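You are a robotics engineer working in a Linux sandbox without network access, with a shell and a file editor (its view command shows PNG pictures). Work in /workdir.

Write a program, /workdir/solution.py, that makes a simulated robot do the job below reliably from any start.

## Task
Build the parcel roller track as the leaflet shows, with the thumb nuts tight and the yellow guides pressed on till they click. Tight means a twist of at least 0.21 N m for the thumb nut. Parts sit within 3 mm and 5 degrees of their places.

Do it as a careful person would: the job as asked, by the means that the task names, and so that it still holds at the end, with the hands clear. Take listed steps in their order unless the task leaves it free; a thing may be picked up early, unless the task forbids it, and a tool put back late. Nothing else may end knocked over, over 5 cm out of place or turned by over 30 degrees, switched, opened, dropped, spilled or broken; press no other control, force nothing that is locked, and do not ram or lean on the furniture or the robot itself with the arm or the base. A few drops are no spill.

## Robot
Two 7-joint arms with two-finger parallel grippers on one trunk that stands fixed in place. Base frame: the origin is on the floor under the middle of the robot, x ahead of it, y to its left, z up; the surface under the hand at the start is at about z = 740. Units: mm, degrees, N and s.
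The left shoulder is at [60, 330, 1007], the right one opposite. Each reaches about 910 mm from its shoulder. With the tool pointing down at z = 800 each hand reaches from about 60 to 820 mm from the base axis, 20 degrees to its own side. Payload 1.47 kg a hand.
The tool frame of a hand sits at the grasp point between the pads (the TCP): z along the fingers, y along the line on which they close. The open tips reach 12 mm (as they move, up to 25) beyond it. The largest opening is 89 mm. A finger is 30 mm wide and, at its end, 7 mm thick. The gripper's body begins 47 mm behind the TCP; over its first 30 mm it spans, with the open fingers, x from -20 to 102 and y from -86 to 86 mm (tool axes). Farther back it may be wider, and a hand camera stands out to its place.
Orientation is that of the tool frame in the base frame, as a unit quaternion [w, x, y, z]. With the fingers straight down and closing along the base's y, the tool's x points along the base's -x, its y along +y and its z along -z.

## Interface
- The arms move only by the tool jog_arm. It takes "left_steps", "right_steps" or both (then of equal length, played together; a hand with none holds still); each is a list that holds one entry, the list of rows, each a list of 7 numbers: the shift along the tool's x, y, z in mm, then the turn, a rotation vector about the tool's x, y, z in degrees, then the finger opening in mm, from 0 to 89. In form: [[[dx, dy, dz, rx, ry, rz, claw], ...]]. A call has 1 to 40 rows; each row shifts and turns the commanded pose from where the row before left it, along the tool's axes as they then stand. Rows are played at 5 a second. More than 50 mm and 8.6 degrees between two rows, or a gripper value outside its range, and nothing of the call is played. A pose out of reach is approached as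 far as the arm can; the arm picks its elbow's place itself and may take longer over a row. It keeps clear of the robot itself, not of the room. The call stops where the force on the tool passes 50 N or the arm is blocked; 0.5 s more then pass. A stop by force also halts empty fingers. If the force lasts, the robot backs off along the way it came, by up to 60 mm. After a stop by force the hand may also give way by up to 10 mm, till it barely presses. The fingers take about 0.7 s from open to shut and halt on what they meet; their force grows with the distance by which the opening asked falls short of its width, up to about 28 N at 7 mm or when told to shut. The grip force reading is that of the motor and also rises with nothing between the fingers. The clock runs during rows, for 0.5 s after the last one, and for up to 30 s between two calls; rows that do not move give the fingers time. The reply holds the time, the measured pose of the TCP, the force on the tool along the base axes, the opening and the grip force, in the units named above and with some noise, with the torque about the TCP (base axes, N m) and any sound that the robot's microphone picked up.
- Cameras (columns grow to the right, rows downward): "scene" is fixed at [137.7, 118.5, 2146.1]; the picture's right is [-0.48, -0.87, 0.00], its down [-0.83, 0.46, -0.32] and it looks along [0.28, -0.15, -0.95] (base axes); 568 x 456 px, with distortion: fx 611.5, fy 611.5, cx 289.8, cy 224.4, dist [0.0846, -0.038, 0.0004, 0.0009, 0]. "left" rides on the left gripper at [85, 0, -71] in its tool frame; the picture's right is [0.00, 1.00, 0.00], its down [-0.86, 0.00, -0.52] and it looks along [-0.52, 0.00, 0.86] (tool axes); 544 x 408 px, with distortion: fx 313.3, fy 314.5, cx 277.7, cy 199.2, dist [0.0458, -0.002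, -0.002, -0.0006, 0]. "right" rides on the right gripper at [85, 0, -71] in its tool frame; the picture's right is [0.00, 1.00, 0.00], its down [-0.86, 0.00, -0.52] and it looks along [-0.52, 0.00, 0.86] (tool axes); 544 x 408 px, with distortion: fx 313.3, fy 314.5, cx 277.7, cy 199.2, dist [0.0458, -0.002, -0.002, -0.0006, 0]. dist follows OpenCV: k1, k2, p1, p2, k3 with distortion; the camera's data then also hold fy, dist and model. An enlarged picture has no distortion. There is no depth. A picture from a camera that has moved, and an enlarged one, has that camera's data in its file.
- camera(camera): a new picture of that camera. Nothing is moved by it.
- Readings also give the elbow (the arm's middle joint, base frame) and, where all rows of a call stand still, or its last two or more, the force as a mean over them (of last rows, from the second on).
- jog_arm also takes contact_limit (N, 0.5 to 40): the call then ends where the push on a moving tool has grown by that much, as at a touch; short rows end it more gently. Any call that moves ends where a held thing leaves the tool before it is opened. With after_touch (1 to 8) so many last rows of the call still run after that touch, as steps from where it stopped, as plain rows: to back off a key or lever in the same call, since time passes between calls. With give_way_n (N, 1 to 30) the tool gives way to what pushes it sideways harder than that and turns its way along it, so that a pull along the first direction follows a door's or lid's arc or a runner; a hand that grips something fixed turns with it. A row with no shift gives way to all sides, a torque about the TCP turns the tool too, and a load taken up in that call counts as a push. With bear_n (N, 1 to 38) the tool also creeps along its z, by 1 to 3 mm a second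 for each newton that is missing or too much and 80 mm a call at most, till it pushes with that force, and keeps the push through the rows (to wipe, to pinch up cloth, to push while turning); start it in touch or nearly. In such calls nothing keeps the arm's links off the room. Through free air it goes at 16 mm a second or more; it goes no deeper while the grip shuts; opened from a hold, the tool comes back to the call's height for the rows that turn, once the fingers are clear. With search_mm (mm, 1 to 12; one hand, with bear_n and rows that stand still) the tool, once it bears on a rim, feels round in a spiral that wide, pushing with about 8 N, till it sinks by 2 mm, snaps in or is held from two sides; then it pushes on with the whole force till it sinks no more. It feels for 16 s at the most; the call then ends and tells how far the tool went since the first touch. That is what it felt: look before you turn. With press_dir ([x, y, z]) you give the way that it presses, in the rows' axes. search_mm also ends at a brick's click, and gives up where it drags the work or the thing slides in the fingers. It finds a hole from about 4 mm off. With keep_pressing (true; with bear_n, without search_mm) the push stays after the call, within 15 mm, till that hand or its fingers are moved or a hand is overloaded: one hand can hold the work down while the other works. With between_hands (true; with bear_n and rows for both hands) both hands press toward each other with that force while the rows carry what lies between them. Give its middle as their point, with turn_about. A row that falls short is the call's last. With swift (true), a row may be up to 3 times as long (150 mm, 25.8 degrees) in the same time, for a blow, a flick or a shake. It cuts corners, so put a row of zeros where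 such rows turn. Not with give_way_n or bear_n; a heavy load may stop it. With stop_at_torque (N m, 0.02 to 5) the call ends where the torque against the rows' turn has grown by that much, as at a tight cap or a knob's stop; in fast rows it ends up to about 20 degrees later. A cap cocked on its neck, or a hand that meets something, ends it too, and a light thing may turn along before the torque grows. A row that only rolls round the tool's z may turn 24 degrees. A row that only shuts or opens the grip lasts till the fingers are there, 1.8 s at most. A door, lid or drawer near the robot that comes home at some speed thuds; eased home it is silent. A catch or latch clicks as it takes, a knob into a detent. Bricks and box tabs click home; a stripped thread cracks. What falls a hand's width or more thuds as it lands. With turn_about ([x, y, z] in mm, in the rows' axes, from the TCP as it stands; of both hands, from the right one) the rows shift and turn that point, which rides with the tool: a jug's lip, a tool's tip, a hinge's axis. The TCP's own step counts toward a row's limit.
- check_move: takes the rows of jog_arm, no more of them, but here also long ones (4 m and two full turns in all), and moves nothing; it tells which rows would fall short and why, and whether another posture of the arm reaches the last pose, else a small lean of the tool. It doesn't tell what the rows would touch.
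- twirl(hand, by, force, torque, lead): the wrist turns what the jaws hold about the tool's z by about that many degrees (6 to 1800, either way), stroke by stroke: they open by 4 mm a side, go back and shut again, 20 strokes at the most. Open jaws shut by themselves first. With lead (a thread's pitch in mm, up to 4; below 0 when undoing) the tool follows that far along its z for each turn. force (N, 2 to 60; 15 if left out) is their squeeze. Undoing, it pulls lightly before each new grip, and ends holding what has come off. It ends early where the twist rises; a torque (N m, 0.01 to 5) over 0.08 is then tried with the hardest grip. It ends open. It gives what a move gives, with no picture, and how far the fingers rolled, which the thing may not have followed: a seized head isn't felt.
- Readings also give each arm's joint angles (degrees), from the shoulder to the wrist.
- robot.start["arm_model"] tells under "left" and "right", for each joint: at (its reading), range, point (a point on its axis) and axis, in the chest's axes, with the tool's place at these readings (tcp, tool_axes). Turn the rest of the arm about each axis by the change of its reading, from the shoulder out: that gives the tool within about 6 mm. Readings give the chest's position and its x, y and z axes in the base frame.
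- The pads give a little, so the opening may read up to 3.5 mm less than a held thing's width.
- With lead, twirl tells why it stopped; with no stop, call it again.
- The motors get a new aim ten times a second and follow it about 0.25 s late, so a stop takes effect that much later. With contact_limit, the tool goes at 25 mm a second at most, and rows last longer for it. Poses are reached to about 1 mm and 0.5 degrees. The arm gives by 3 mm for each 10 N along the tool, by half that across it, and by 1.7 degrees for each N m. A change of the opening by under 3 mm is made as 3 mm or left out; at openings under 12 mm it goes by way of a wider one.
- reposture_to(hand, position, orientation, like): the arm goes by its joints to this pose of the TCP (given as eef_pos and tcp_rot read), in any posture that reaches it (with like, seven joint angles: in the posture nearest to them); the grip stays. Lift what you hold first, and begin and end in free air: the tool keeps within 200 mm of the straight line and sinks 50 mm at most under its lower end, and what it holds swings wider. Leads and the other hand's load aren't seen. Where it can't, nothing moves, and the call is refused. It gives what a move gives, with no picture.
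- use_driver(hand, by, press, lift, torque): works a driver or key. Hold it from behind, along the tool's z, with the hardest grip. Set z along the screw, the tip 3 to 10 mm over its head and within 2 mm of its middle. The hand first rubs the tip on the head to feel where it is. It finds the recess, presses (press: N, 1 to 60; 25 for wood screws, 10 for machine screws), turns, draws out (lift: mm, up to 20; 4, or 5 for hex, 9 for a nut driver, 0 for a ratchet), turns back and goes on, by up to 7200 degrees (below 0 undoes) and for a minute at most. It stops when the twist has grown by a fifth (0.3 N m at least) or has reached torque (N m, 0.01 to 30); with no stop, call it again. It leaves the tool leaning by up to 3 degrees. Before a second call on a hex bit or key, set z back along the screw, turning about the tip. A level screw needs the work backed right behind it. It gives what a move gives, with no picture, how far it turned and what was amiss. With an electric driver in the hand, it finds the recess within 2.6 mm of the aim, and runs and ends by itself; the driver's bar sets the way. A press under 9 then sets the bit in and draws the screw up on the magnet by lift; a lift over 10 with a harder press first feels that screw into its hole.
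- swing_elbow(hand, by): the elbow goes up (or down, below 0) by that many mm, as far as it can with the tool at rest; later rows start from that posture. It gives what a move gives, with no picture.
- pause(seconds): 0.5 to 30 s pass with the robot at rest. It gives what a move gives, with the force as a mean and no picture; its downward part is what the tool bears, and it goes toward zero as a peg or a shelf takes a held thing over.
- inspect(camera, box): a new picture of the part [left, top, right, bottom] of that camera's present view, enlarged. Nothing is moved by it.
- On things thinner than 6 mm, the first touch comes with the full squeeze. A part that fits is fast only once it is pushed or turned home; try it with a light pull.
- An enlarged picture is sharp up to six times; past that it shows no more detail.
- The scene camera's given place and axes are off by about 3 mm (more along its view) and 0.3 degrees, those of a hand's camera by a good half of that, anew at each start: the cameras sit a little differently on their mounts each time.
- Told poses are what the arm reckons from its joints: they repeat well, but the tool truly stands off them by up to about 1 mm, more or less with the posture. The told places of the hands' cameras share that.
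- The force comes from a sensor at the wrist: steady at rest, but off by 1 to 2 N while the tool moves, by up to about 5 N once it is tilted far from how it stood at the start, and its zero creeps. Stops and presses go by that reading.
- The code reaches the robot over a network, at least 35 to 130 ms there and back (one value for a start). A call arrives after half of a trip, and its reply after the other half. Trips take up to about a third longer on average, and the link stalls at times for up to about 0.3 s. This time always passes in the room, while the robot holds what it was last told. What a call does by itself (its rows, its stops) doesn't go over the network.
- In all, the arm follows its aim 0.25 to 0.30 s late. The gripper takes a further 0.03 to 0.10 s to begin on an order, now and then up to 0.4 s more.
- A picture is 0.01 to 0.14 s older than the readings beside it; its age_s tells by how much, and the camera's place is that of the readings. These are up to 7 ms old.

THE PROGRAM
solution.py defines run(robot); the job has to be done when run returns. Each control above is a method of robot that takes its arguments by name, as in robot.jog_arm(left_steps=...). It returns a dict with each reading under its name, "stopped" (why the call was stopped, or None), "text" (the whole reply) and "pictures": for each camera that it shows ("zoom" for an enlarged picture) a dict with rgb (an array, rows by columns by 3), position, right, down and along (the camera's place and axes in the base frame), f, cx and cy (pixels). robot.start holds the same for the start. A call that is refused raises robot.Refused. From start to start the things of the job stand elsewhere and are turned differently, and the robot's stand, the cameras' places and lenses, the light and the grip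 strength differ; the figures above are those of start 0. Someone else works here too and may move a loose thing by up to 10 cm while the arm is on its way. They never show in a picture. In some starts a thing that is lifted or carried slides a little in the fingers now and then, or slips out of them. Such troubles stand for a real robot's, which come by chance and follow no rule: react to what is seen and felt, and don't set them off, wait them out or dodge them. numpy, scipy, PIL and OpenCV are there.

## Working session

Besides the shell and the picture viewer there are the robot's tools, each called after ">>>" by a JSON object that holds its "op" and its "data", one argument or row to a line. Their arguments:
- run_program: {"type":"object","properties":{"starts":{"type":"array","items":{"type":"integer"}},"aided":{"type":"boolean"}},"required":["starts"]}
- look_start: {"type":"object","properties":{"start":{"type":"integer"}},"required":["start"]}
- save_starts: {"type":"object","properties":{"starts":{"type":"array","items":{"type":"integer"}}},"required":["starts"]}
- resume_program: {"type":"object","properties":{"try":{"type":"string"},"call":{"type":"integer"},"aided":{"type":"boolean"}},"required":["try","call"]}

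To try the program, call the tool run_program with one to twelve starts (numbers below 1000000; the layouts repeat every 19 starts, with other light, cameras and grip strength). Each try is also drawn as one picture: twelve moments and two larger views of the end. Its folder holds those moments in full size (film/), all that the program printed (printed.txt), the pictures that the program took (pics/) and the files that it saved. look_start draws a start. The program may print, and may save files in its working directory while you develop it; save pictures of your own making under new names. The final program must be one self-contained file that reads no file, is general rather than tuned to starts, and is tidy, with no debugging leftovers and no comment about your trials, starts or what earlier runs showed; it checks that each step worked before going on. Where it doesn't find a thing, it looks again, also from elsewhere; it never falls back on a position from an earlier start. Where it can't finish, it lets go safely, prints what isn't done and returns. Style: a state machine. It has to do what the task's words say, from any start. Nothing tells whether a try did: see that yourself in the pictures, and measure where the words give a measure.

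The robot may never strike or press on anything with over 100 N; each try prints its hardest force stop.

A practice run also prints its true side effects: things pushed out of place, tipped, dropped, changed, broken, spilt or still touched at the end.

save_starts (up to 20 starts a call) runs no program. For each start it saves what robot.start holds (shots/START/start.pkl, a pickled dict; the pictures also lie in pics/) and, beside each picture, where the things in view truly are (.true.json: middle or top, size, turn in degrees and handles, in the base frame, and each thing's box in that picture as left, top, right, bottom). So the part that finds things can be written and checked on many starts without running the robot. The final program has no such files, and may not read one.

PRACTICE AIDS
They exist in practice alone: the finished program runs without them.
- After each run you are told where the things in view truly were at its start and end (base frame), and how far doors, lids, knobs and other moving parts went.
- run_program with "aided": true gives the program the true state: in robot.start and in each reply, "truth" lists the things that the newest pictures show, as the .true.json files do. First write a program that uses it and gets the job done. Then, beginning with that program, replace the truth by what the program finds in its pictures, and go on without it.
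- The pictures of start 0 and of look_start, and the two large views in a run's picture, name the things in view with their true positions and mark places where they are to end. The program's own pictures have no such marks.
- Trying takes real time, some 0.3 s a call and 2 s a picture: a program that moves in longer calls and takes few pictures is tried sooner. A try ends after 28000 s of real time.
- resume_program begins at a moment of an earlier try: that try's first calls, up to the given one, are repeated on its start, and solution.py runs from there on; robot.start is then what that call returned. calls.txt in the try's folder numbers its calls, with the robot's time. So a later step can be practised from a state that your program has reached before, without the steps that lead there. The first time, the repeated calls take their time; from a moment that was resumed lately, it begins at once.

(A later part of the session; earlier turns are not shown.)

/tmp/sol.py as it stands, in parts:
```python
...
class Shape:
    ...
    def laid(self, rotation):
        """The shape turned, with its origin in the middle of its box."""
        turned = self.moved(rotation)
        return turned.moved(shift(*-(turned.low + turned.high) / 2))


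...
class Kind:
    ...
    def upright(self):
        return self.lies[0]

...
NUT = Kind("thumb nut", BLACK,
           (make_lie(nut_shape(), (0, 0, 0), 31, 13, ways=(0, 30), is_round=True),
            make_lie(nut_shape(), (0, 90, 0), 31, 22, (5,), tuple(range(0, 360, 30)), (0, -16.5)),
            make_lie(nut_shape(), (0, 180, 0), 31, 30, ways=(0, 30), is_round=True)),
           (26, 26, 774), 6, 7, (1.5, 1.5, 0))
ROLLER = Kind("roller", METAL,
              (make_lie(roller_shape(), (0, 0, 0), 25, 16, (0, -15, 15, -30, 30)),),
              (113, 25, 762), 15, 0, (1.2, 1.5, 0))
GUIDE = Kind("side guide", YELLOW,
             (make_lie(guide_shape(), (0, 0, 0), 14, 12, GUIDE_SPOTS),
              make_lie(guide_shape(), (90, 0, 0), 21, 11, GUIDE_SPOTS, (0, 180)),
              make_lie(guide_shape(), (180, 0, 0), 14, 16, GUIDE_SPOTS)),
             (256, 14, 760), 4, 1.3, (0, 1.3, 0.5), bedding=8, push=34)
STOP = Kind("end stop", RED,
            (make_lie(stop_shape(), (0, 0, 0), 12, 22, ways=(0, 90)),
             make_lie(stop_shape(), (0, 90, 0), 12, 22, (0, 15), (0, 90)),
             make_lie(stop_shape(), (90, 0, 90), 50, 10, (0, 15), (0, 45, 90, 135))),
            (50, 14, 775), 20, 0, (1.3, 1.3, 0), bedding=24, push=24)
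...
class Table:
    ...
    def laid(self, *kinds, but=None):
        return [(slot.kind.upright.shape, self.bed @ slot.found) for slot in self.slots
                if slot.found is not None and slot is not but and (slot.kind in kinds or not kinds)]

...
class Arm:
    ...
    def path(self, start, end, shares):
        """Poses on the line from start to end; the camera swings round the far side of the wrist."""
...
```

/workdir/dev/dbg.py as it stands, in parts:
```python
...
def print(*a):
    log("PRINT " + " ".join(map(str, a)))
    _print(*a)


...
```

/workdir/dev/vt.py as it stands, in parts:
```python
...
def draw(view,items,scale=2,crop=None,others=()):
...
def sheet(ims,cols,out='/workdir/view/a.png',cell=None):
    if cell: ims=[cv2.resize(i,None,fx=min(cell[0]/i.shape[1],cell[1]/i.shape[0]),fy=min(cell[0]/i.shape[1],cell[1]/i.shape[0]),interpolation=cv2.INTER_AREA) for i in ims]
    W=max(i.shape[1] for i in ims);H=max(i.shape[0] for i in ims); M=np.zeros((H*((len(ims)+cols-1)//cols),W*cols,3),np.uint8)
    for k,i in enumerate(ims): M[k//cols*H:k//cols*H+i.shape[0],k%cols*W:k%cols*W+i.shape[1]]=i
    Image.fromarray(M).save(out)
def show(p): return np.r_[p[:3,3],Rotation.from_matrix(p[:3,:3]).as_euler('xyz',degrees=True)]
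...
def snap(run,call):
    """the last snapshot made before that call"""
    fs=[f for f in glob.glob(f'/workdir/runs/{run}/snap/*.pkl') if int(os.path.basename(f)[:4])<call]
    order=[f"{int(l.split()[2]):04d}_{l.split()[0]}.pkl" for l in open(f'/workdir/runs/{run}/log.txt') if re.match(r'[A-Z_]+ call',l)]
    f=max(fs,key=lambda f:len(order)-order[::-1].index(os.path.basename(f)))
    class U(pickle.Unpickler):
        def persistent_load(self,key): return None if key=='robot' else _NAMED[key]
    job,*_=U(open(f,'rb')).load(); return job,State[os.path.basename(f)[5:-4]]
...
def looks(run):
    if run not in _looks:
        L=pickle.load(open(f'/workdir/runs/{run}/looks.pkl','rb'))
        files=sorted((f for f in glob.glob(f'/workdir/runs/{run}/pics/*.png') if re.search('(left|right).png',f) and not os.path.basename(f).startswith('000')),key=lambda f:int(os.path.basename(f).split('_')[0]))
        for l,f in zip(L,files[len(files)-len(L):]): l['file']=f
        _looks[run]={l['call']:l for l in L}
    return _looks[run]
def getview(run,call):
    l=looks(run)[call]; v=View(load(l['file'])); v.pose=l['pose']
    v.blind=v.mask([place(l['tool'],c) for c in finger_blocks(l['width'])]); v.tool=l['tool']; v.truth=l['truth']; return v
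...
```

>>> {"op": "run_program", "data": {
  "starts": [5,15,17,19,20,23],
  "aided": true
}}

```text
start 5: the program ran to its end; ended at 1147 s after 532 calls; force stops 0; side effects: none; picture: runs/023_start5/film.png
truly, at the start (base frame, mm): notched rail middle [535.0, -255.0, 766.0], turned 0.0 degrees; notched rail middle [535.0, -315.0, 766.0], turned 0.0 degrees; steel roller middle [623.0, 220.0, 761.0], turned -90.0 degrees; steel roller middle [447.0, 220.0, 761.0], turned -90.0 degrees; steel roller middle [623.0, 278.0, 761.0], turned -90.0 degrees; steel roller middle [447.0, 278.0, 761.0], turned -90.0 degrees; steel roller middle [623.0, 336.0, 761.0], turned -90.0 degrees; steel roller middle [447.0, 336.0, 761.0], turned -90.0 degrees; steel roller middle [623.0, 394.0, 761.0], turned -90.0 degrees; end stop middle [420.0, -160.0, 780.0], turned -90.0 degrees; side guide middle [535.0, -375.0, 759.0], turned 0.0 degrees; side guide middle [622.0, -476.0, 758.0], turned -15.0 degrees; thumb nut middle [416.0, 163.0, 767.0], turned 153.0 degrees; thumb nut middle [404.0, 99.0, 767.0], turned 61.0 degrees; thumb nut middle [360.0, -168.0, 767.0], turned 136.0 degrees; thumb nut middle [397.0, -7.0, 767.0], turned 143.0 degrees
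truly, at the end (base frame, mm): notched rail middle [651.0, -19.0, 773.0], turned 90.0 degrees; notched rail middle [519.0, -19.0, 773.0], turned 90.0 degrees; steel roller middle [586.0, -133.0, 778.0], turned -90.0 degrees; steel roller middle [585.0, -96.0, 778.0], turned -90.0 degrees; steel roller middle [585.0, -57.0, 778.0], turned -90.0 degrees; steel roller middle [585.0, -19.0, 778.0], turned -90.0 degrees; steel roller middle [584.0, 19.0, 778.0], turned -90.0 degrees; steel roller middle [584.0, 56.0, 778.0], turned -90.0 degrees; steel roller middle [584.0, 95.0, 778.0], turned -90.0 degrees; end stop middle [585.0, -171.0, 787.0], turned -90.0 degrees; side guide middle [519.0, -19.0, 796.0], turned 90.0 degrees; side guide middle [651.0, -19.0, 796.0], turned -90.0 degrees; thumb nut middle [650.0, 133.0, 778.0], turned 109.0 degrees; thumb nut middle [518.0, 132.0, 778.0], turned 20.0 degrees; thumb nut middle [519.0, -172.0, 778.0], turned 111.0 degrees; thumb nut middle [651.0, -171.0, 778.0], turned 83.0 degrees
The side guide does not sit in its place; it is taken again.
The side guide does not sit in its place; it is taken again.
The side guide does not sit in its place; it is taken again.
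The side guide does not sit in its place; it is taken again.
The side guide does not sit in its place; it is taken again.
t=1147 calls=532 pics=109 cpu=68 troubles=0 done=xxxxxxxxxxxxxxxx []

start 15: the program ran to its end; ended at 1290 s after 610 calls; force stops 0; side effects: none; picture: runs/023_start15/film.png
truly, at the start (base frame, mm): notched rail middle [635.0, -405.0, 766.0], turned 0.0 degrees; notched rail middle [635.0, -465.0, 766.0], turned 0.0 degrees; steel roller middle [723.0, 70.0, 761.0], turned -90.0 degrees; steel roller middle [547.0, 70.0, 761.0], turned -90.0 degrees; steel roller middle [723.0, 128.0, 761.0], turned -90.0 degrees; steel roller middle [547.0, 128.0, 761.0], turned -90.0 degrees; steel roller middle [723.0, 186.0, 761.0], turned -90.0 degrees; steel roller middle [547.0, 186.0, 761.0], turned -90.0 degrees; steel roller middle [723.0, 244.0, 761.0], turned -90.0 degrees; end stop middle [520.0, -310.0, 780.0], turned -90.0 degrees; side guide middle [635.0, -525.0, 759.0], turned 0.0 degrees; side guide middle [657.0, -635.0, 758.0], turned -143.0 degrees; thumb nut middle [468.0, -180.0, 767.0], turned -173.0 degrees; thumb nut middle [559.0, -36.0, 767.0], turned 115.0 degrees; thumb nut middle [553.0, -182.0, 767.0], turned -9.0 degrees; thumb nut middle [486.0, 13.0, 767.0], turned -135.0 degrees
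truly, at the end (base frame, mm): notched rail middle [751.0, -169.0, 773.0], turned 90.0 degrees; notched rail middle [619.0, -170.0, 773.0], turned 90.0 degrees; steel roller middle [685.0, -94.0, 778.0], turned -90.0 degrees; steel roller middle [686.0, -284.0, 778.0], turned -90.0 degrees; steel roller middle [686.0, -245.0, 778.0], turned -90.0 degrees; steel roller middle [686.0, -55.0, 778.0], turned -90.0 degrees; steel roller middle [684.0, -208.0, 778.0], turned -90.0 degrees; steel roller middle [686.0, -170.0, 778.0], turned -90.0 degrees; steel roller middle [686.0, -132.0, 778.0], turned -90.0 degrees; end stop middle [686.0, -322.0, 787.0], turned -90.0 degrees; side guide middle [751.0, -169.0, 796.0], turned -90.0 degrees; side guide middle [619.0, -170.0, 796.0], turned -90.0 degrees; thumb nut middle [619.0, -322.0, 778.0], turned 141.0 degrees; thumb nut middle [751.0, -17.0, 778.0], turned 55.0 degrees; thumb nut middle [751.0, -321.0, 778.0], turned -68.0 degrees; thumb nut middle [619.0, -18.0, 778.0], turned 170.0 degrees
Trouble in GRIP: the fingers met something on their way to the rail
Trouble in PLACE: the right arm stopped: stopped in row 8 (right hand): the held thing left the tool; the commanded pose is now the measured one
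Trouble in PLACE: the left arm stopped: stopped in row 6 (left hand): the held thing left the tool; the commanded pose is now the measured one
Trouble in PLACE: the bed is not where it was
Trouble in PLACE: the side guide is not in the fingers as it was
Trouble in SET_DOWN: the right arm stopped: stopped in row 1 (right hand): the held thing left the tool; the commanded pose is now the measured one
Trouble in PLACE: the side guide is not in the fingers as it was
t=1290 calls=610 pics=170 cpu=94 troubles=7 done=xxxxxxxxxxxxxxxx []

start 17: the program ran to its end; ended at 1070 s after 468 calls; force stops 0; side effects: none; picture: runs/023_start17/film.png
truly, at the start (base frame, mm): notched rail middle [635.0, -355.0, 766.0], turned 0.0 degrees; notched rail middle [635.0, -415.0, 766.0], turned 0.0 degrees; steel roller middle [723.0, 120.0, 761.0], turned -90.0 degrees; steel roller middle [547.0, 120.0, 761.0], turned -90.0 degrees; steel roller middle [723.0, 178.0, 761.0], turned -90.0 degrees; steel roller middle [547.0, 178.0, 761.0], turned -90.0 degrees; steel roller middle [723.0, 236.0, 761.0], turned -90.0 degrees; steel roller middle [547.0, 236.0, 761.0], turned -90.0 degrees; steel roller middle [723.0, 294.0, 761.0], turned -90.0 degrees; end stop middle [520.0, -260.0, 780.0], turned -90.0 degrees; side guide middle [635.0, -475.0, 759.0], turned 0.0 degrees; side guide middle [617.0, -557.0, 759.0], turned 3.0 degrees; thumb nut middle [544.0, -178.0, 767.0], turned 177.0 degrees; thumb nut middle [535.0, -91.0, 767.0], turned 39.0 degrees; thumb nut middle [470.0, -199.0, 767.0], turned 71.0 degrees; thumb nut middle [461.0, -86.0, 767.0], turned 16.0 degrees
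truly, at the end (base frame, mm): notched rail middle [750.0, -119.0, 773.0], turned 90.0 degrees; notched rail middle [618.0, -119.0, 773.0], turned 90.0 degrees; steel roller middle [684.0, -234.0, 778.0], turned -90.0 degrees; steel roller middle [683.0, -195.0, 778.0], turned -90.0 degrees; steel roller middle [684.0, -158.0, 778.0], turned -90.0 degrees; steel roller middle [684.0, -120.0, 778.0], turned -90.0 degrees; steel roller middle [685.0, -82.0, 778.0], turned -90.0 degrees; steel roller middle [684.0, -43.0, 778.0], turned -90.0 degrees; steel roller middle [684.0, -5.0, 778.0], turned -90.0 degrees; end stop middle [684.0, -271.0, 787.0], turned -90.0 degrees; side guide middle [750.0, -119.0, 796.0], turned -90.0 degrees; side guide middle [618.0, -119.0, 796.0], turned 90.0 degrees; thumb nut middle [750.0, -272.0, 778.0], turned 140.0 degrees; thumb nut middle [750.0, 32.0, 778.0], turned 24.0 degrees; thumb nut middle [618.0, -272.0, 778.0], turned 3.0 degrees; thumb nut middle [618.0, 32.0, 778.0], turned -12.0 degrees
Trouble in PLACE: the bed is not where it was
t=1070 calls=468 pics=102 cpu=58 troubles=1 done=xxxxxxxxxxxxxxxx []

start 19: the program ran to its end; ended at 1197 s after 554 calls; force stops 0; side effects: none; picture: runs/023_start19/film.png
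truly, at the start (base frame, mm): notched rail middle [585.0, -355.0, 766.0], turned 0.0 degrees; notched rail middle [585.0, -415.0, 766.0], turned 0.0 degrees; steel roller middle [673.0, 120.0, 761.0], turned -90.0 degrees; steel roller middle [497.0, 120.0, 761.0], turned -90.0 degrees; steel roller middle [673.0, 178.0, 761.0], turned -90.0 degrees; steel roller middle [497.0, 178.0, 761.0], turned -90.0 degrees; steel roller middle [673.0, 236.0, 761.0], turned -90.0 degrees; steel roller middle [497.0, 236.0, 761.0], turned -90.0 degrees; steel roller middle [673.0, 294.0, 761.0], turned -90.0 degrees; end stop middle [470.0, -260.0, 780.0], turned -90.0 degrees; side guide middle [585.0, -475.0, 759.0], turned 0.0 degrees; side guide middle [532.0, -561.0, 759.0], turned -154.0 degrees; thumb nut middle [513.0, -78.0, 767.0], turned 110.0 degrees; thumb nut middle [407.0, -180.0, 767.0], turned 92.0 degrees; thumb nut middle [411.0, 3.0, 767.0], turned -49.0 degrees; thumb nut middle [494.0, -211.0, 767.0], turned -84.0 degrees
truly, at the end (base frame, mm): notched rail middle [700.0, -120.0, 773.0], turned 90.0 degrees; notched rail middle [569.0, -120.0, 773.0], turned 90.0 degrees; steel roller middle [634.0, -235.0, 778.0], turned -90.0 degrees; steel roller middle [635.0, -196.0, 778.0], turned -90.0 degrees; steel roller middle [634.0, -158.0, 778.0], turned -90.0 degrees; steel roller middle [634.0, -120.0, 778.0], turned -90.0 degrees; steel roller middle [634.0, -83.0, 778.0], turned -90.0 degrees; steel roller middle [634.0, -45.0, 778.0], turned -90.0 degrees; steel roller middle [635.0, -6.0, 778.0], turned -90.0 degrees; end stop middle [635.0, -271.0, 787.0], turned -90.0 degrees; side guide middle [700.0, -120.0, 796.0], turned -90.0 degrees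; side guide middle [569.0, -120.0, 796.0], turned -90.0 degrees; thumb nut middle [700.0, 32.0, 778.0], turned 81.0 degrees; thumb nut middle [568.0, -272.0, 778.0], turned 52.0 degrees; thumb nut middle [568.0, 32.0, 778.0], turned -72.0 degrees; thumb nut middle [700.0, -272.0, 778.0], turned -130.0 degrees
The side guide does not sit in its place; it is taken again.
The side guide does not sit in its place; it is taken again.
The side guide does not sit in its place; it is taken again.
The side guide does not sit in its place; it is taken again.
The side guide does not sit in its place; it is taken again.
Trouble in PLACE: the side guide is not in the fingers as it was
t=1197 calls=554 pics=111 cpu=68 troubles=1 done=xxxxxxxxxxxxxxxx []

start 20: the program ran to its end; ended at 1051 s after 485 calls; force stops 0; side effects: none; picture: runs/023_start20/film.png
truly, at the start (base frame, mm): notched rail middle [685.0, -205.0, 766.0], turned 0.0 degrees; notched rail middle [685.0, -265.0, 766.0], turned 0.0 degrees; steel roller middle [773.0, 270.0, 761.0], turned -90.0 degrees; steel roller middle [597.0, 270.0, 761.0], turned -90.0 degrees; steel roller middle [773.0, 328.0, 761.0], turned -90.0 degrees; steel roller middle [597.0, 328.0, 761.0], turned -90.0 degrees; steel roller middle [773.0, 386.0, 761.0], turned -90.0 degrees; steel roller middle [597.0, 386.0, 761.0], turned -90.0 degrees; steel roller middle [773.0, 444.0, 761.0], turned -90.0 degrees; end stop middle [570.0, -110.0, 780.0], turned -90.0 degrees; side guide middle [685.0, -325.0, 759.0], turned 0.0 degrees; side guide middle [782.0, -353.0, 759.0], turned 180.0 degrees; thumb nut middle [586.0, 34.0, 767.0], turned 4.0 degrees; thumb nut middle [496.0, -87.0, 758.0],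 turned -170.0 degrees; thumb nut middle [528.0, 48.0, 767.0], turned 173.0 degrees; thumb nut middle [510.0, -17.0, 767.0], turned -161.0 degrees
truly, at the end (base frame, mm): notched rail middle [799.0, 30.0, 773.0], turned -90.0 degrees; notched rail middle [668.0, 30.0, 773.0], turned 90.0 degrees; steel roller middle [733.0, -85.0, 778.0], turned -90.0 degrees; steel roller middle [734.0, -47.0, 778.0], turned -90.0 degrees; steel roller middle [734.0, -9.0, 778.0], turned -90.0 degrees; steel roller middle [734.0, 29.0, 778.0], turned -90.0 degrees; steel roller middle [733.0, 67.0, 778.0], turned -90.0 degrees; steel roller middle [734.0, 105.0, 778.0], turned -90.0 degrees; steel roller middle [733.0, 143.0, 778.0], turned -90.0 degrees; end stop middle [734.0, -122.0, 787.0], turned -90.0 degrees; side guide middle [668.0, 30.0, 796.0], turned -90.0 degrees; side guide middle [799.0, 30.0, 796.0], turned -90.0 degrees; thumb nut middle [800.0, 182.0, 778.0], turned -34.0 degrees; thumb nut middle [667.0, -122.0, 778.0], turned 142.0 degrees; thumb nut middle [668.0, 182.0, 778.0], turned 142.0 degrees; thumb nut middle [799.0, -122.0, 778.0], turned 173.0 degrees
Trouble in PLACE: the left arm stopped: stopped in row 4 (left hand): the held thing left the tool; the commanded pose is now the measured one
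Trouble in PLACE: the left arm stopped: stopped in row 5 (left hand): the held thing left the tool; the commanded pose is now the measured one
t=1051 calls=485 pics=112 cpu=60 troubles=2 done=xxxxxxxxxxxxxxxx []

start 23: the program ran to its end; ended at 1202 s after 555 calls; force stops 0; side effects: none; picture: runs/023_start23/film.png
truly, at the start (base frame, mm): notched rail middle [585.0, -305.0, 766.0], turned 0.0 degrees; notched rail middle [659.0, -372.0, 766.0], turned 2.0 degrees; steel roller middle [673.0, 170.0, 761.0], turned -90.0 degrees; steel roller middle [497.0, 170.0, 761.0], turned -90.0 degrees; steel roller middle [673.0, 228.0, 761.0], turned -90.0 degrees; steel roller middle [497.0, 228.0, 761.0], turned -90.0 degrees; steel roller middle [673.0, 286.0, 761.0], turned -90.0 degrees; steel roller middle [497.0, 286.0, 761.0], turned -90.0 degrees; steel roller middle [673.0, 344.0, 761.0], turned -90.0 degrees; end stop middle [470.0, -210.0, 780.0], turned -90.0 degrees; side guide middle [585.0, -425.0, 759.0], turned 0.0 degrees; side guide middle [566.0, -543.0, 747.0], turned 3.0 degrees; thumb nut middle [513.0, 119.0, 767.0], turned 65.0 degrees; thumb nut middle [407.0, 1.0, 767.0], turned 70.0 degrees; thumb nut middle [426.0, -71.0, 767.0], turned -87.0 degrees; thumb nut middle [503.0, -63.0, 767.0], turned -88.0 degrees
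truly, at the end (base frame, mm): notched rail middle [568.0, -69.0, 773.0], turned 90.0 degrees; notched rail middle [700.0, -70.0, 773.0], turned 90.0 degrees; steel roller middle [634.0, -184.0, 778.0], turned -90.0 degrees; steel roller middle [634.0, -146.0, 778.0], turned -90.0 degrees; steel roller middle [634.0, -107.0, 778.0], turned -90.0 degrees; steel roller middle [634.0, -70.0, 778.0], turned -90.0 degrees; steel roller middle [634.0, -32.0, 778.0], turned -90.0 degrees; steel roller middle [634.0, 7.0, 778.0], turned -90.0 degrees; steel roller middle [635.0, 44.0, 778.0], turned -90.0 degrees; end stop middle [634.0, -222.0, 787.0], turned -90.0 degrees; side guide middle [700.0, -70.0, 796.0], turned -90.0 degrees; side guide middle [568.0, -69.0, 796.0], turned 90.0 degrees; thumb nut middle [701.0, 82.0, 778.0], turned 20.0 degrees; thumb nut middle [569.0, 82.0, 778.0], turned 57.0 degrees; thumb nut middle [567.0, -222.0, 778.0], turned -160.0 degrees; thumb nut middle [699.0, -222.0, 778.0], turned -131.0 degrees
Trouble in GRIP: the fingers shut to 0.0 mm on the thumb nut
Trouble in PLACE: the side guide is not in the fingers as it was
Trouble in PLACE: the bed is not where it was
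Trouble in PLACE: the side guide is not in the fingers as it was
t=1202 calls=555 pics=126 cpu=75 troubles=4 done=xxxxxxxxxxxxxxxx []
```

```bash
cd /workdir; grep -h 'tips\|calibrate' runs/023_*/log.txt | cut -c1-150; python dev/sum.py 023_start5 023_start15 023_start17 023_start19 023_start20 023_start23 | grep -E '^023|guide|!!' | cut -c1-260
```

```text
  tips 3 0.72 [0.52, 0.22, 0.72, 0.72, 0.72, 0.72, 0.72, 0.29, 0.3] singly [0.77, 0.63, 0.76]
  calibrate left [-0.69, -1.17, -0.49, 0.0, -0.0, -0.07]
  tips 3 0.58 [0.23, 0.16, 0.16, 0.43, 0.43, 0.58, 0.58, 0.39, 0.38] singly [0.84, 0.07, 0.8]
  calibrate right [-0.15, -1.66, -2.41, 0.0, -0.01, -0.14]
  tips 3 0.82 [0.69, 0.82, 0.82, 0.82, 0.34, 0.26, 0.25, 0.25, 0.27] singly [0.83, 0.84, 0.77]
  calibrate left [-0.63, 0.58, 4.57, 0.0, -0.0, -0.07]
  tips 3 0.72 [0.21, 0.22, 0.22, 0.71, 0.71, 0.71, 0.72, 0.71, 0.6] singly [0.86, 0.53, 0.71]
  calibrate right [-0.76, 0.64, -1.09, 0.0, 0.0, 0.1]
  tips 3 0.79 [0.35, 0.2, 0.78, 0.79, 0.79, 0.79, 0.79, 0.44, 0.36] singly [0.79, 0.82, 0.76]
  calibrate left [2.58, -1.89, -0.4, 0.0, 0.0, -0.07]
  tips 3 0.83 [0.21, 0.83, 0.83, 0.83, 0.83, 0.83, 0.82, 0.31, 0.25] singly [0.87, 0.8, 0.82]
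  calibrate right [-0.75, -0.81, 0.85, 0.0, -0.01, -0.15]
  tips 3 0.71 [0.71, 0.71, 0.71, 0.71, 0.64, 0.26, 0.26, 0.24, 0.16] singly [0.66, 0.86, 0.58]
  calibrate left [-0.67, -0.21, 3.26, 0.0, -0.0, -0.06]
  tips 3 0.71 [0.2, 0.39, 0.65, 0.71, 0.71, 0.71, 0.68, 0.34, 0.28] singly [0.77, 0.83, 0.54]
  calibrate right [2.02, 0.36, 0.75, -0.0, 0.0, 0.03]
  tips 3 0.79 [0.22, 0.79, 0.78, 0.78, 0.78, 0.77, 0.35, 0.28, 0.28] singly [0.59, 0.88, 0.87]
  calibrate left [-0.69, 0.31, 2.14, -0.0, 0.0, 0.09]
  tips 3 0.73 [0.18, 0.18, 0.2, 0.2, 0.73, 0.73, 0.72, 0.41, 0.41] singly [0.62, 0.86, 0.69]
  calibrate right [-1.47, 1.2, -2.73, 0.0, -0.0, -0.1]
  tips 3 0.72 [0.16, 0.17, 0.2, 0.22, 0.66, 0.72, 0.72, 0.71, 0.7] singly [0.48, 0.86, 0.82]
  calibrate left [0.01, 0.04, -3.81, 0.0, 0.0, 0.07]
  tips 3 0.82 [0.28, 0.23, 0.21, 0.82, 0.82, 0.82, 0.82, 0.82, 0.81] singly [0.81, 0.82, 0.83]
  calibrate right [0.54, -1.49, -3.08, 0.0, -0.0, -0.13]
023_start5
 14 guide #327 t841 c.53 r(75,0) c.54 H.63(-.1,.0,-.0) T.66 T.63 L.74[0.3 1.5 0.1] PRES#350 heard: snap
 15 guide #359 t897 c.71 r(75,0) c.60 H.40(-2.3,-.6,-2.7) T.32 H.53(2.3,3.3,6.4) T.45 T.52 L.81[2.5 1.6 0.2] !!The side guide does not sit in its place; it is ta
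 15 guide #391 t942 c.79 r(-75,0) c.57 H.44(5.4,.0,.0) T.45 T.52 L.79[7.9 0.7 0.1] !!The side guide does not sit in its place; it is ta
 15 guide #409 t968 c.70 r(-75,0) c.50 H.55(4.2,.0,.0) T.33 T.51 L.78[8.5 0.5 0.2] !!The side guide does not sit in its place; it is ta
 15 guide #428 t994 c.72 r(-75,0) c.54 H.54(4.4,.0,.0) T.35 T.51 L.77[7.9 0.7 0.2] !!The side guide does not sit in its place; it is ta
 15 guide #447 t1020 c.70 r(-75,0) c.50 H.56(4.1,.0,.0) T.30 T.53 L.73[7.2 1.7 0.1] !!The side guide does not sit in its place; it is ta
 15 guide #464 t1043 c.73 r(-75,0) c.53 H.53(.9,-.6,-2.5) T.39 T.52 L.82[0.6 1.7 0.2] PRES#485 heard: snap REVI#493
023_start15
  1 rail  #33 t43 c.49 r(0,0) c.50 !!GRIP: the fingers met something on their way to th RECO#39 CHEC#42 T.54 SURV#45
  6 b nut #195 t560 c.64 r(0,0) c.63 !!PLACE: the right arm stopped: stopped in row 8 (ri RECO#204 CHEC#207 T.59 SURV#210
 12 oller #363 t905 c.50 l(-33,-10) c.51 !!PLACE: the left arm stopped: stopped in row 6 (lef RECO#373 CHEC#376 T.58 SURV#379
 14 guide #424 t1001 c.74 r(75,0) c.59 H.47(.1,-.0,.0) T.55 T.54 L.64[0.3 1.6 0.1] PRES#445 heard: snap
 15 guide #455 t1052 c.55 r(0,0) c.58 H.52(.0,.0,-.0) T.27 !!PLACE: the bed is not where it was SET_#465 H.58(-.0,.0,-.0) FIND#474 CHEC#484 T.55 SURV#487
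 15 guide #487 t1097 c.62 r(-75,0) c.54 H.23(.0,.0,.0) !!PLACE: the side guide is not in the fingers as it  SET_#497 !!SET_DOWN: the right arm stopped: stopped in row 1  RECO#499 CHEC#502 T.57 SURV#505
 15 guide #517 t1138 c.59 r(75,0) c.42 H.34(.0,.0,.0) !!PLACE: the side guide is not in the fingers as it  SET_#528 H.32(.0,.0,.0)
 15 guide #537 t1174 c.62 r(-75,0) c.53 H.43(.3,-.0,-.0) T.58 T.39 L.71[0.4 1.6 0.4] PRES#557 heard: snap REVI#566
023_start17
 14 guide #334 t862 c.76 r(75,0) c.59 H.60(.8,-.0,-.0) T.68 T.58 L.74[0.2 1.4 0.1] PRES#357 heard: snap
 15 guide #367 t918 c.78 r(75,0) c.58 H.41(-4.4,.0,-.0) T.22 !!PLACE: the bed is not where it was SET_#377 H.42(-.4,.0,-.0) FIND#386 CHEC#396 T.61 SURV#399
 15 guide #399 t961 c.74 r(-0,0) c.75 H.70(-.0,.0,.0) T.32 T.47 L.79[0.5 1.5 0.1] PRES#418 heard: snap REVI#427
023_start19
 14 guide #341 t880 c.82 r(75,0) c.63 H.61(-.2,-.0,.0) T.66 T.66 L.74[0.4 1.3 0.1] PRES#364 heard: snap
 15 guide #373 t931 c.79 r(75,0) c.65 H.43(-5.5,.0,-.0) T.52 T.54 L.76[8.1 0.6 0.2] !!The side guide does not sit in its place; it is ta
 15 guide #392 t963 c.79 r(-75,0) c.56 H.48(5.3,-.0,.0) T.42 T.55 L.80[8. 0.4 0.3] !!The side guide does not sit in its place; it is ta
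 15 guide #411 t988 c.77 r(-75,0) c.65 H.45(6.0,.0,.0) T.41 T.55 L.78[8.1 0.5 0.3] !!The side guide does not sit in its place; it is ta
 15 guide #430 t1015 c.64 r(-75,0) c.62 H.40(4.5,-1.4,1.6) T.38 T.54 L.78[7.1 0.6 0.3] !!The side guide does not sit in its place; it is ta
 15 guide #449 t1040 c.73 r(-75,0) c.61 H.40(4.9,.0,.0) T.42 T.54 L.78[7.8 0.4 0.1] !!The side guide does not sit in its place; it is ta
 15 guide #468 t1066 c.77 r(-75,0) c.70 H.36(.0,.0,.0) !!PLACE: the side guide is not in the fingers as it  SET_#478 H.38(6.8,.0,.0)
 15 guide #487 t1094 c.76 r(-0,0) c.75 H.67(-.0,.0,.0) T.32 T.55 L.79[0.5 1.6 0.2] PRES#507 heard: snap REVI#515
023_start20
  8 oller #229 t675 c.51 l(-37,-20) c.51 !!PLACE: the left arm stopped: stopped in row 4 (lef RECO#238 CHEC#241 T.71 SURV#244
 13 oller #332 t826 c.50 l(-3,-10) c.47 !!PLACE: the left arm stopped: stopped in row 5 (lef RECO#341 CHEC#344 T.65 SURV#347
 14 guide #377 t884 c.80 r(-85,-30) c.58 H.81(.0,.0,.0) T.42 T.51 L.84[0.5 1. 0. ] PRES#400 heard: snap
 15 guide #411 t938 c.81 r(75,0) c.57 H.53(1.9,-.0,.0) T.47 T.49 L.73[0.6 1.4 0.2] PRES#431 heard: snap REVI#441
023_start23
  4 b nut #100 t247 c.70 r(0,0) c.69 !!GRIP: the fingers shut to 0.0 mm on the thumb nut RECO#108 CHEC#111 T.64 SURV#114
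 14 guide #350 t867 c.68 r(75,0) c.56 H.45(.2,.0,-.0) T.58 T.60 L.65[0.3 1.5 0.4] PRES#373 heard: snap
 15 guide #382 t921 c.64 r(-75,0) c.60 TURN#390 H.38(.9,-6.7,1.5) SET_#401 H.78(-.0,.0,.0)
 15 guide #408 t970 c.72 r(75,0) c.62 H.36(.0,.0,.0) !!PLACE: the side guide is not in the fingers as it  SET_#421 H.38(-5.5,1.0,-.3)
 15 guide #430 t1009 c.69 r(-0,0) c.64 H.61(-.0,.0,-.0) T.23 !!PLACE: the bed is not where it was SET_#441 H.58(-.0,-.0,-.0) FIND#450 CHEC#460 T.62 SURV#463
 15 guide #463 t1051 c.69 r(-58,10) c.46 H.34(.0,.0,.0) !!PLACE: the side guide is not in the fingers as it  SET_#473 H.34(.0,.0,.0)
 15 guide #482 t1085 c.81 l(75,0) c.70 H.51(-1.1,-.0,.0) T.62 T.59 L.74[0.5 1.5 0. ] PRES#503 heard: snap REVI#512
```

```bash
cd /workdir; cat > /tmp/v5.py <<'E'
import sys; sys.path.insert(0,'/workdir/dev')
from vt import *
ims=[]
for run,call in (('023_start5',401),('023_start19',383),('023_start17',376),('023_start23',440)):
    L=looks(run); call=min(L,key=lambda c:abs(c-call))
    v=getview(run,call); job,st=snap(run,call); T=job.table
    pose=v.tool@job.held
    print(run,call,st,show(pose),[t['centre'] for t in v.truth if 'guide' in t['name']])
    im=draw(v,[(GUIDE.upright.shape,pose),(T.track,T.bed)],scale=1.6,others=[]) if 0 else None
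    a=draw(v,[(GUIDE.upright.shape,pose)],scale=1.6); b=draw(v,[(T.track,T.bed)],scale=1.6,others=T.laid(NUT,ROLLER,GUIDE,STOP)+[(GUIDE.upright.shape,pose)]); z=draw(v,[],scale=1.6)
    ims.append(np.where((a!=z).any(2,keepdims=True),a,b))
sheet(ims,2)
E
python /tmp/v5.py
```

```text
023_start5 401 State.PLACE [519.53 -17.86 811.17   0.24   0.16 -89.59] [[519.0, -20.0, 811.0], [650.0, -20.0, 796.0]]
023_start19 383 State.PLACE [ 567.76 -120.46  810.46    0.08   -0.1    89.84] [[699.0, -121.0, 796.0], [568.0, -120.0, 810.0]]
023_start17 377 State.PLACE [ 616.9  -119.81  811.08    0.     -0.16   90.  ] [[750.0, -119.0, 796.0], [617.0, -120.0, 811.0]]
023_start23 441 State.PLACE [568.2  -70.33 809.99  -0.    -0.    89.84] [[700.0, -70.0, 796.0], [569.0, -71.0, 810.0]]
```

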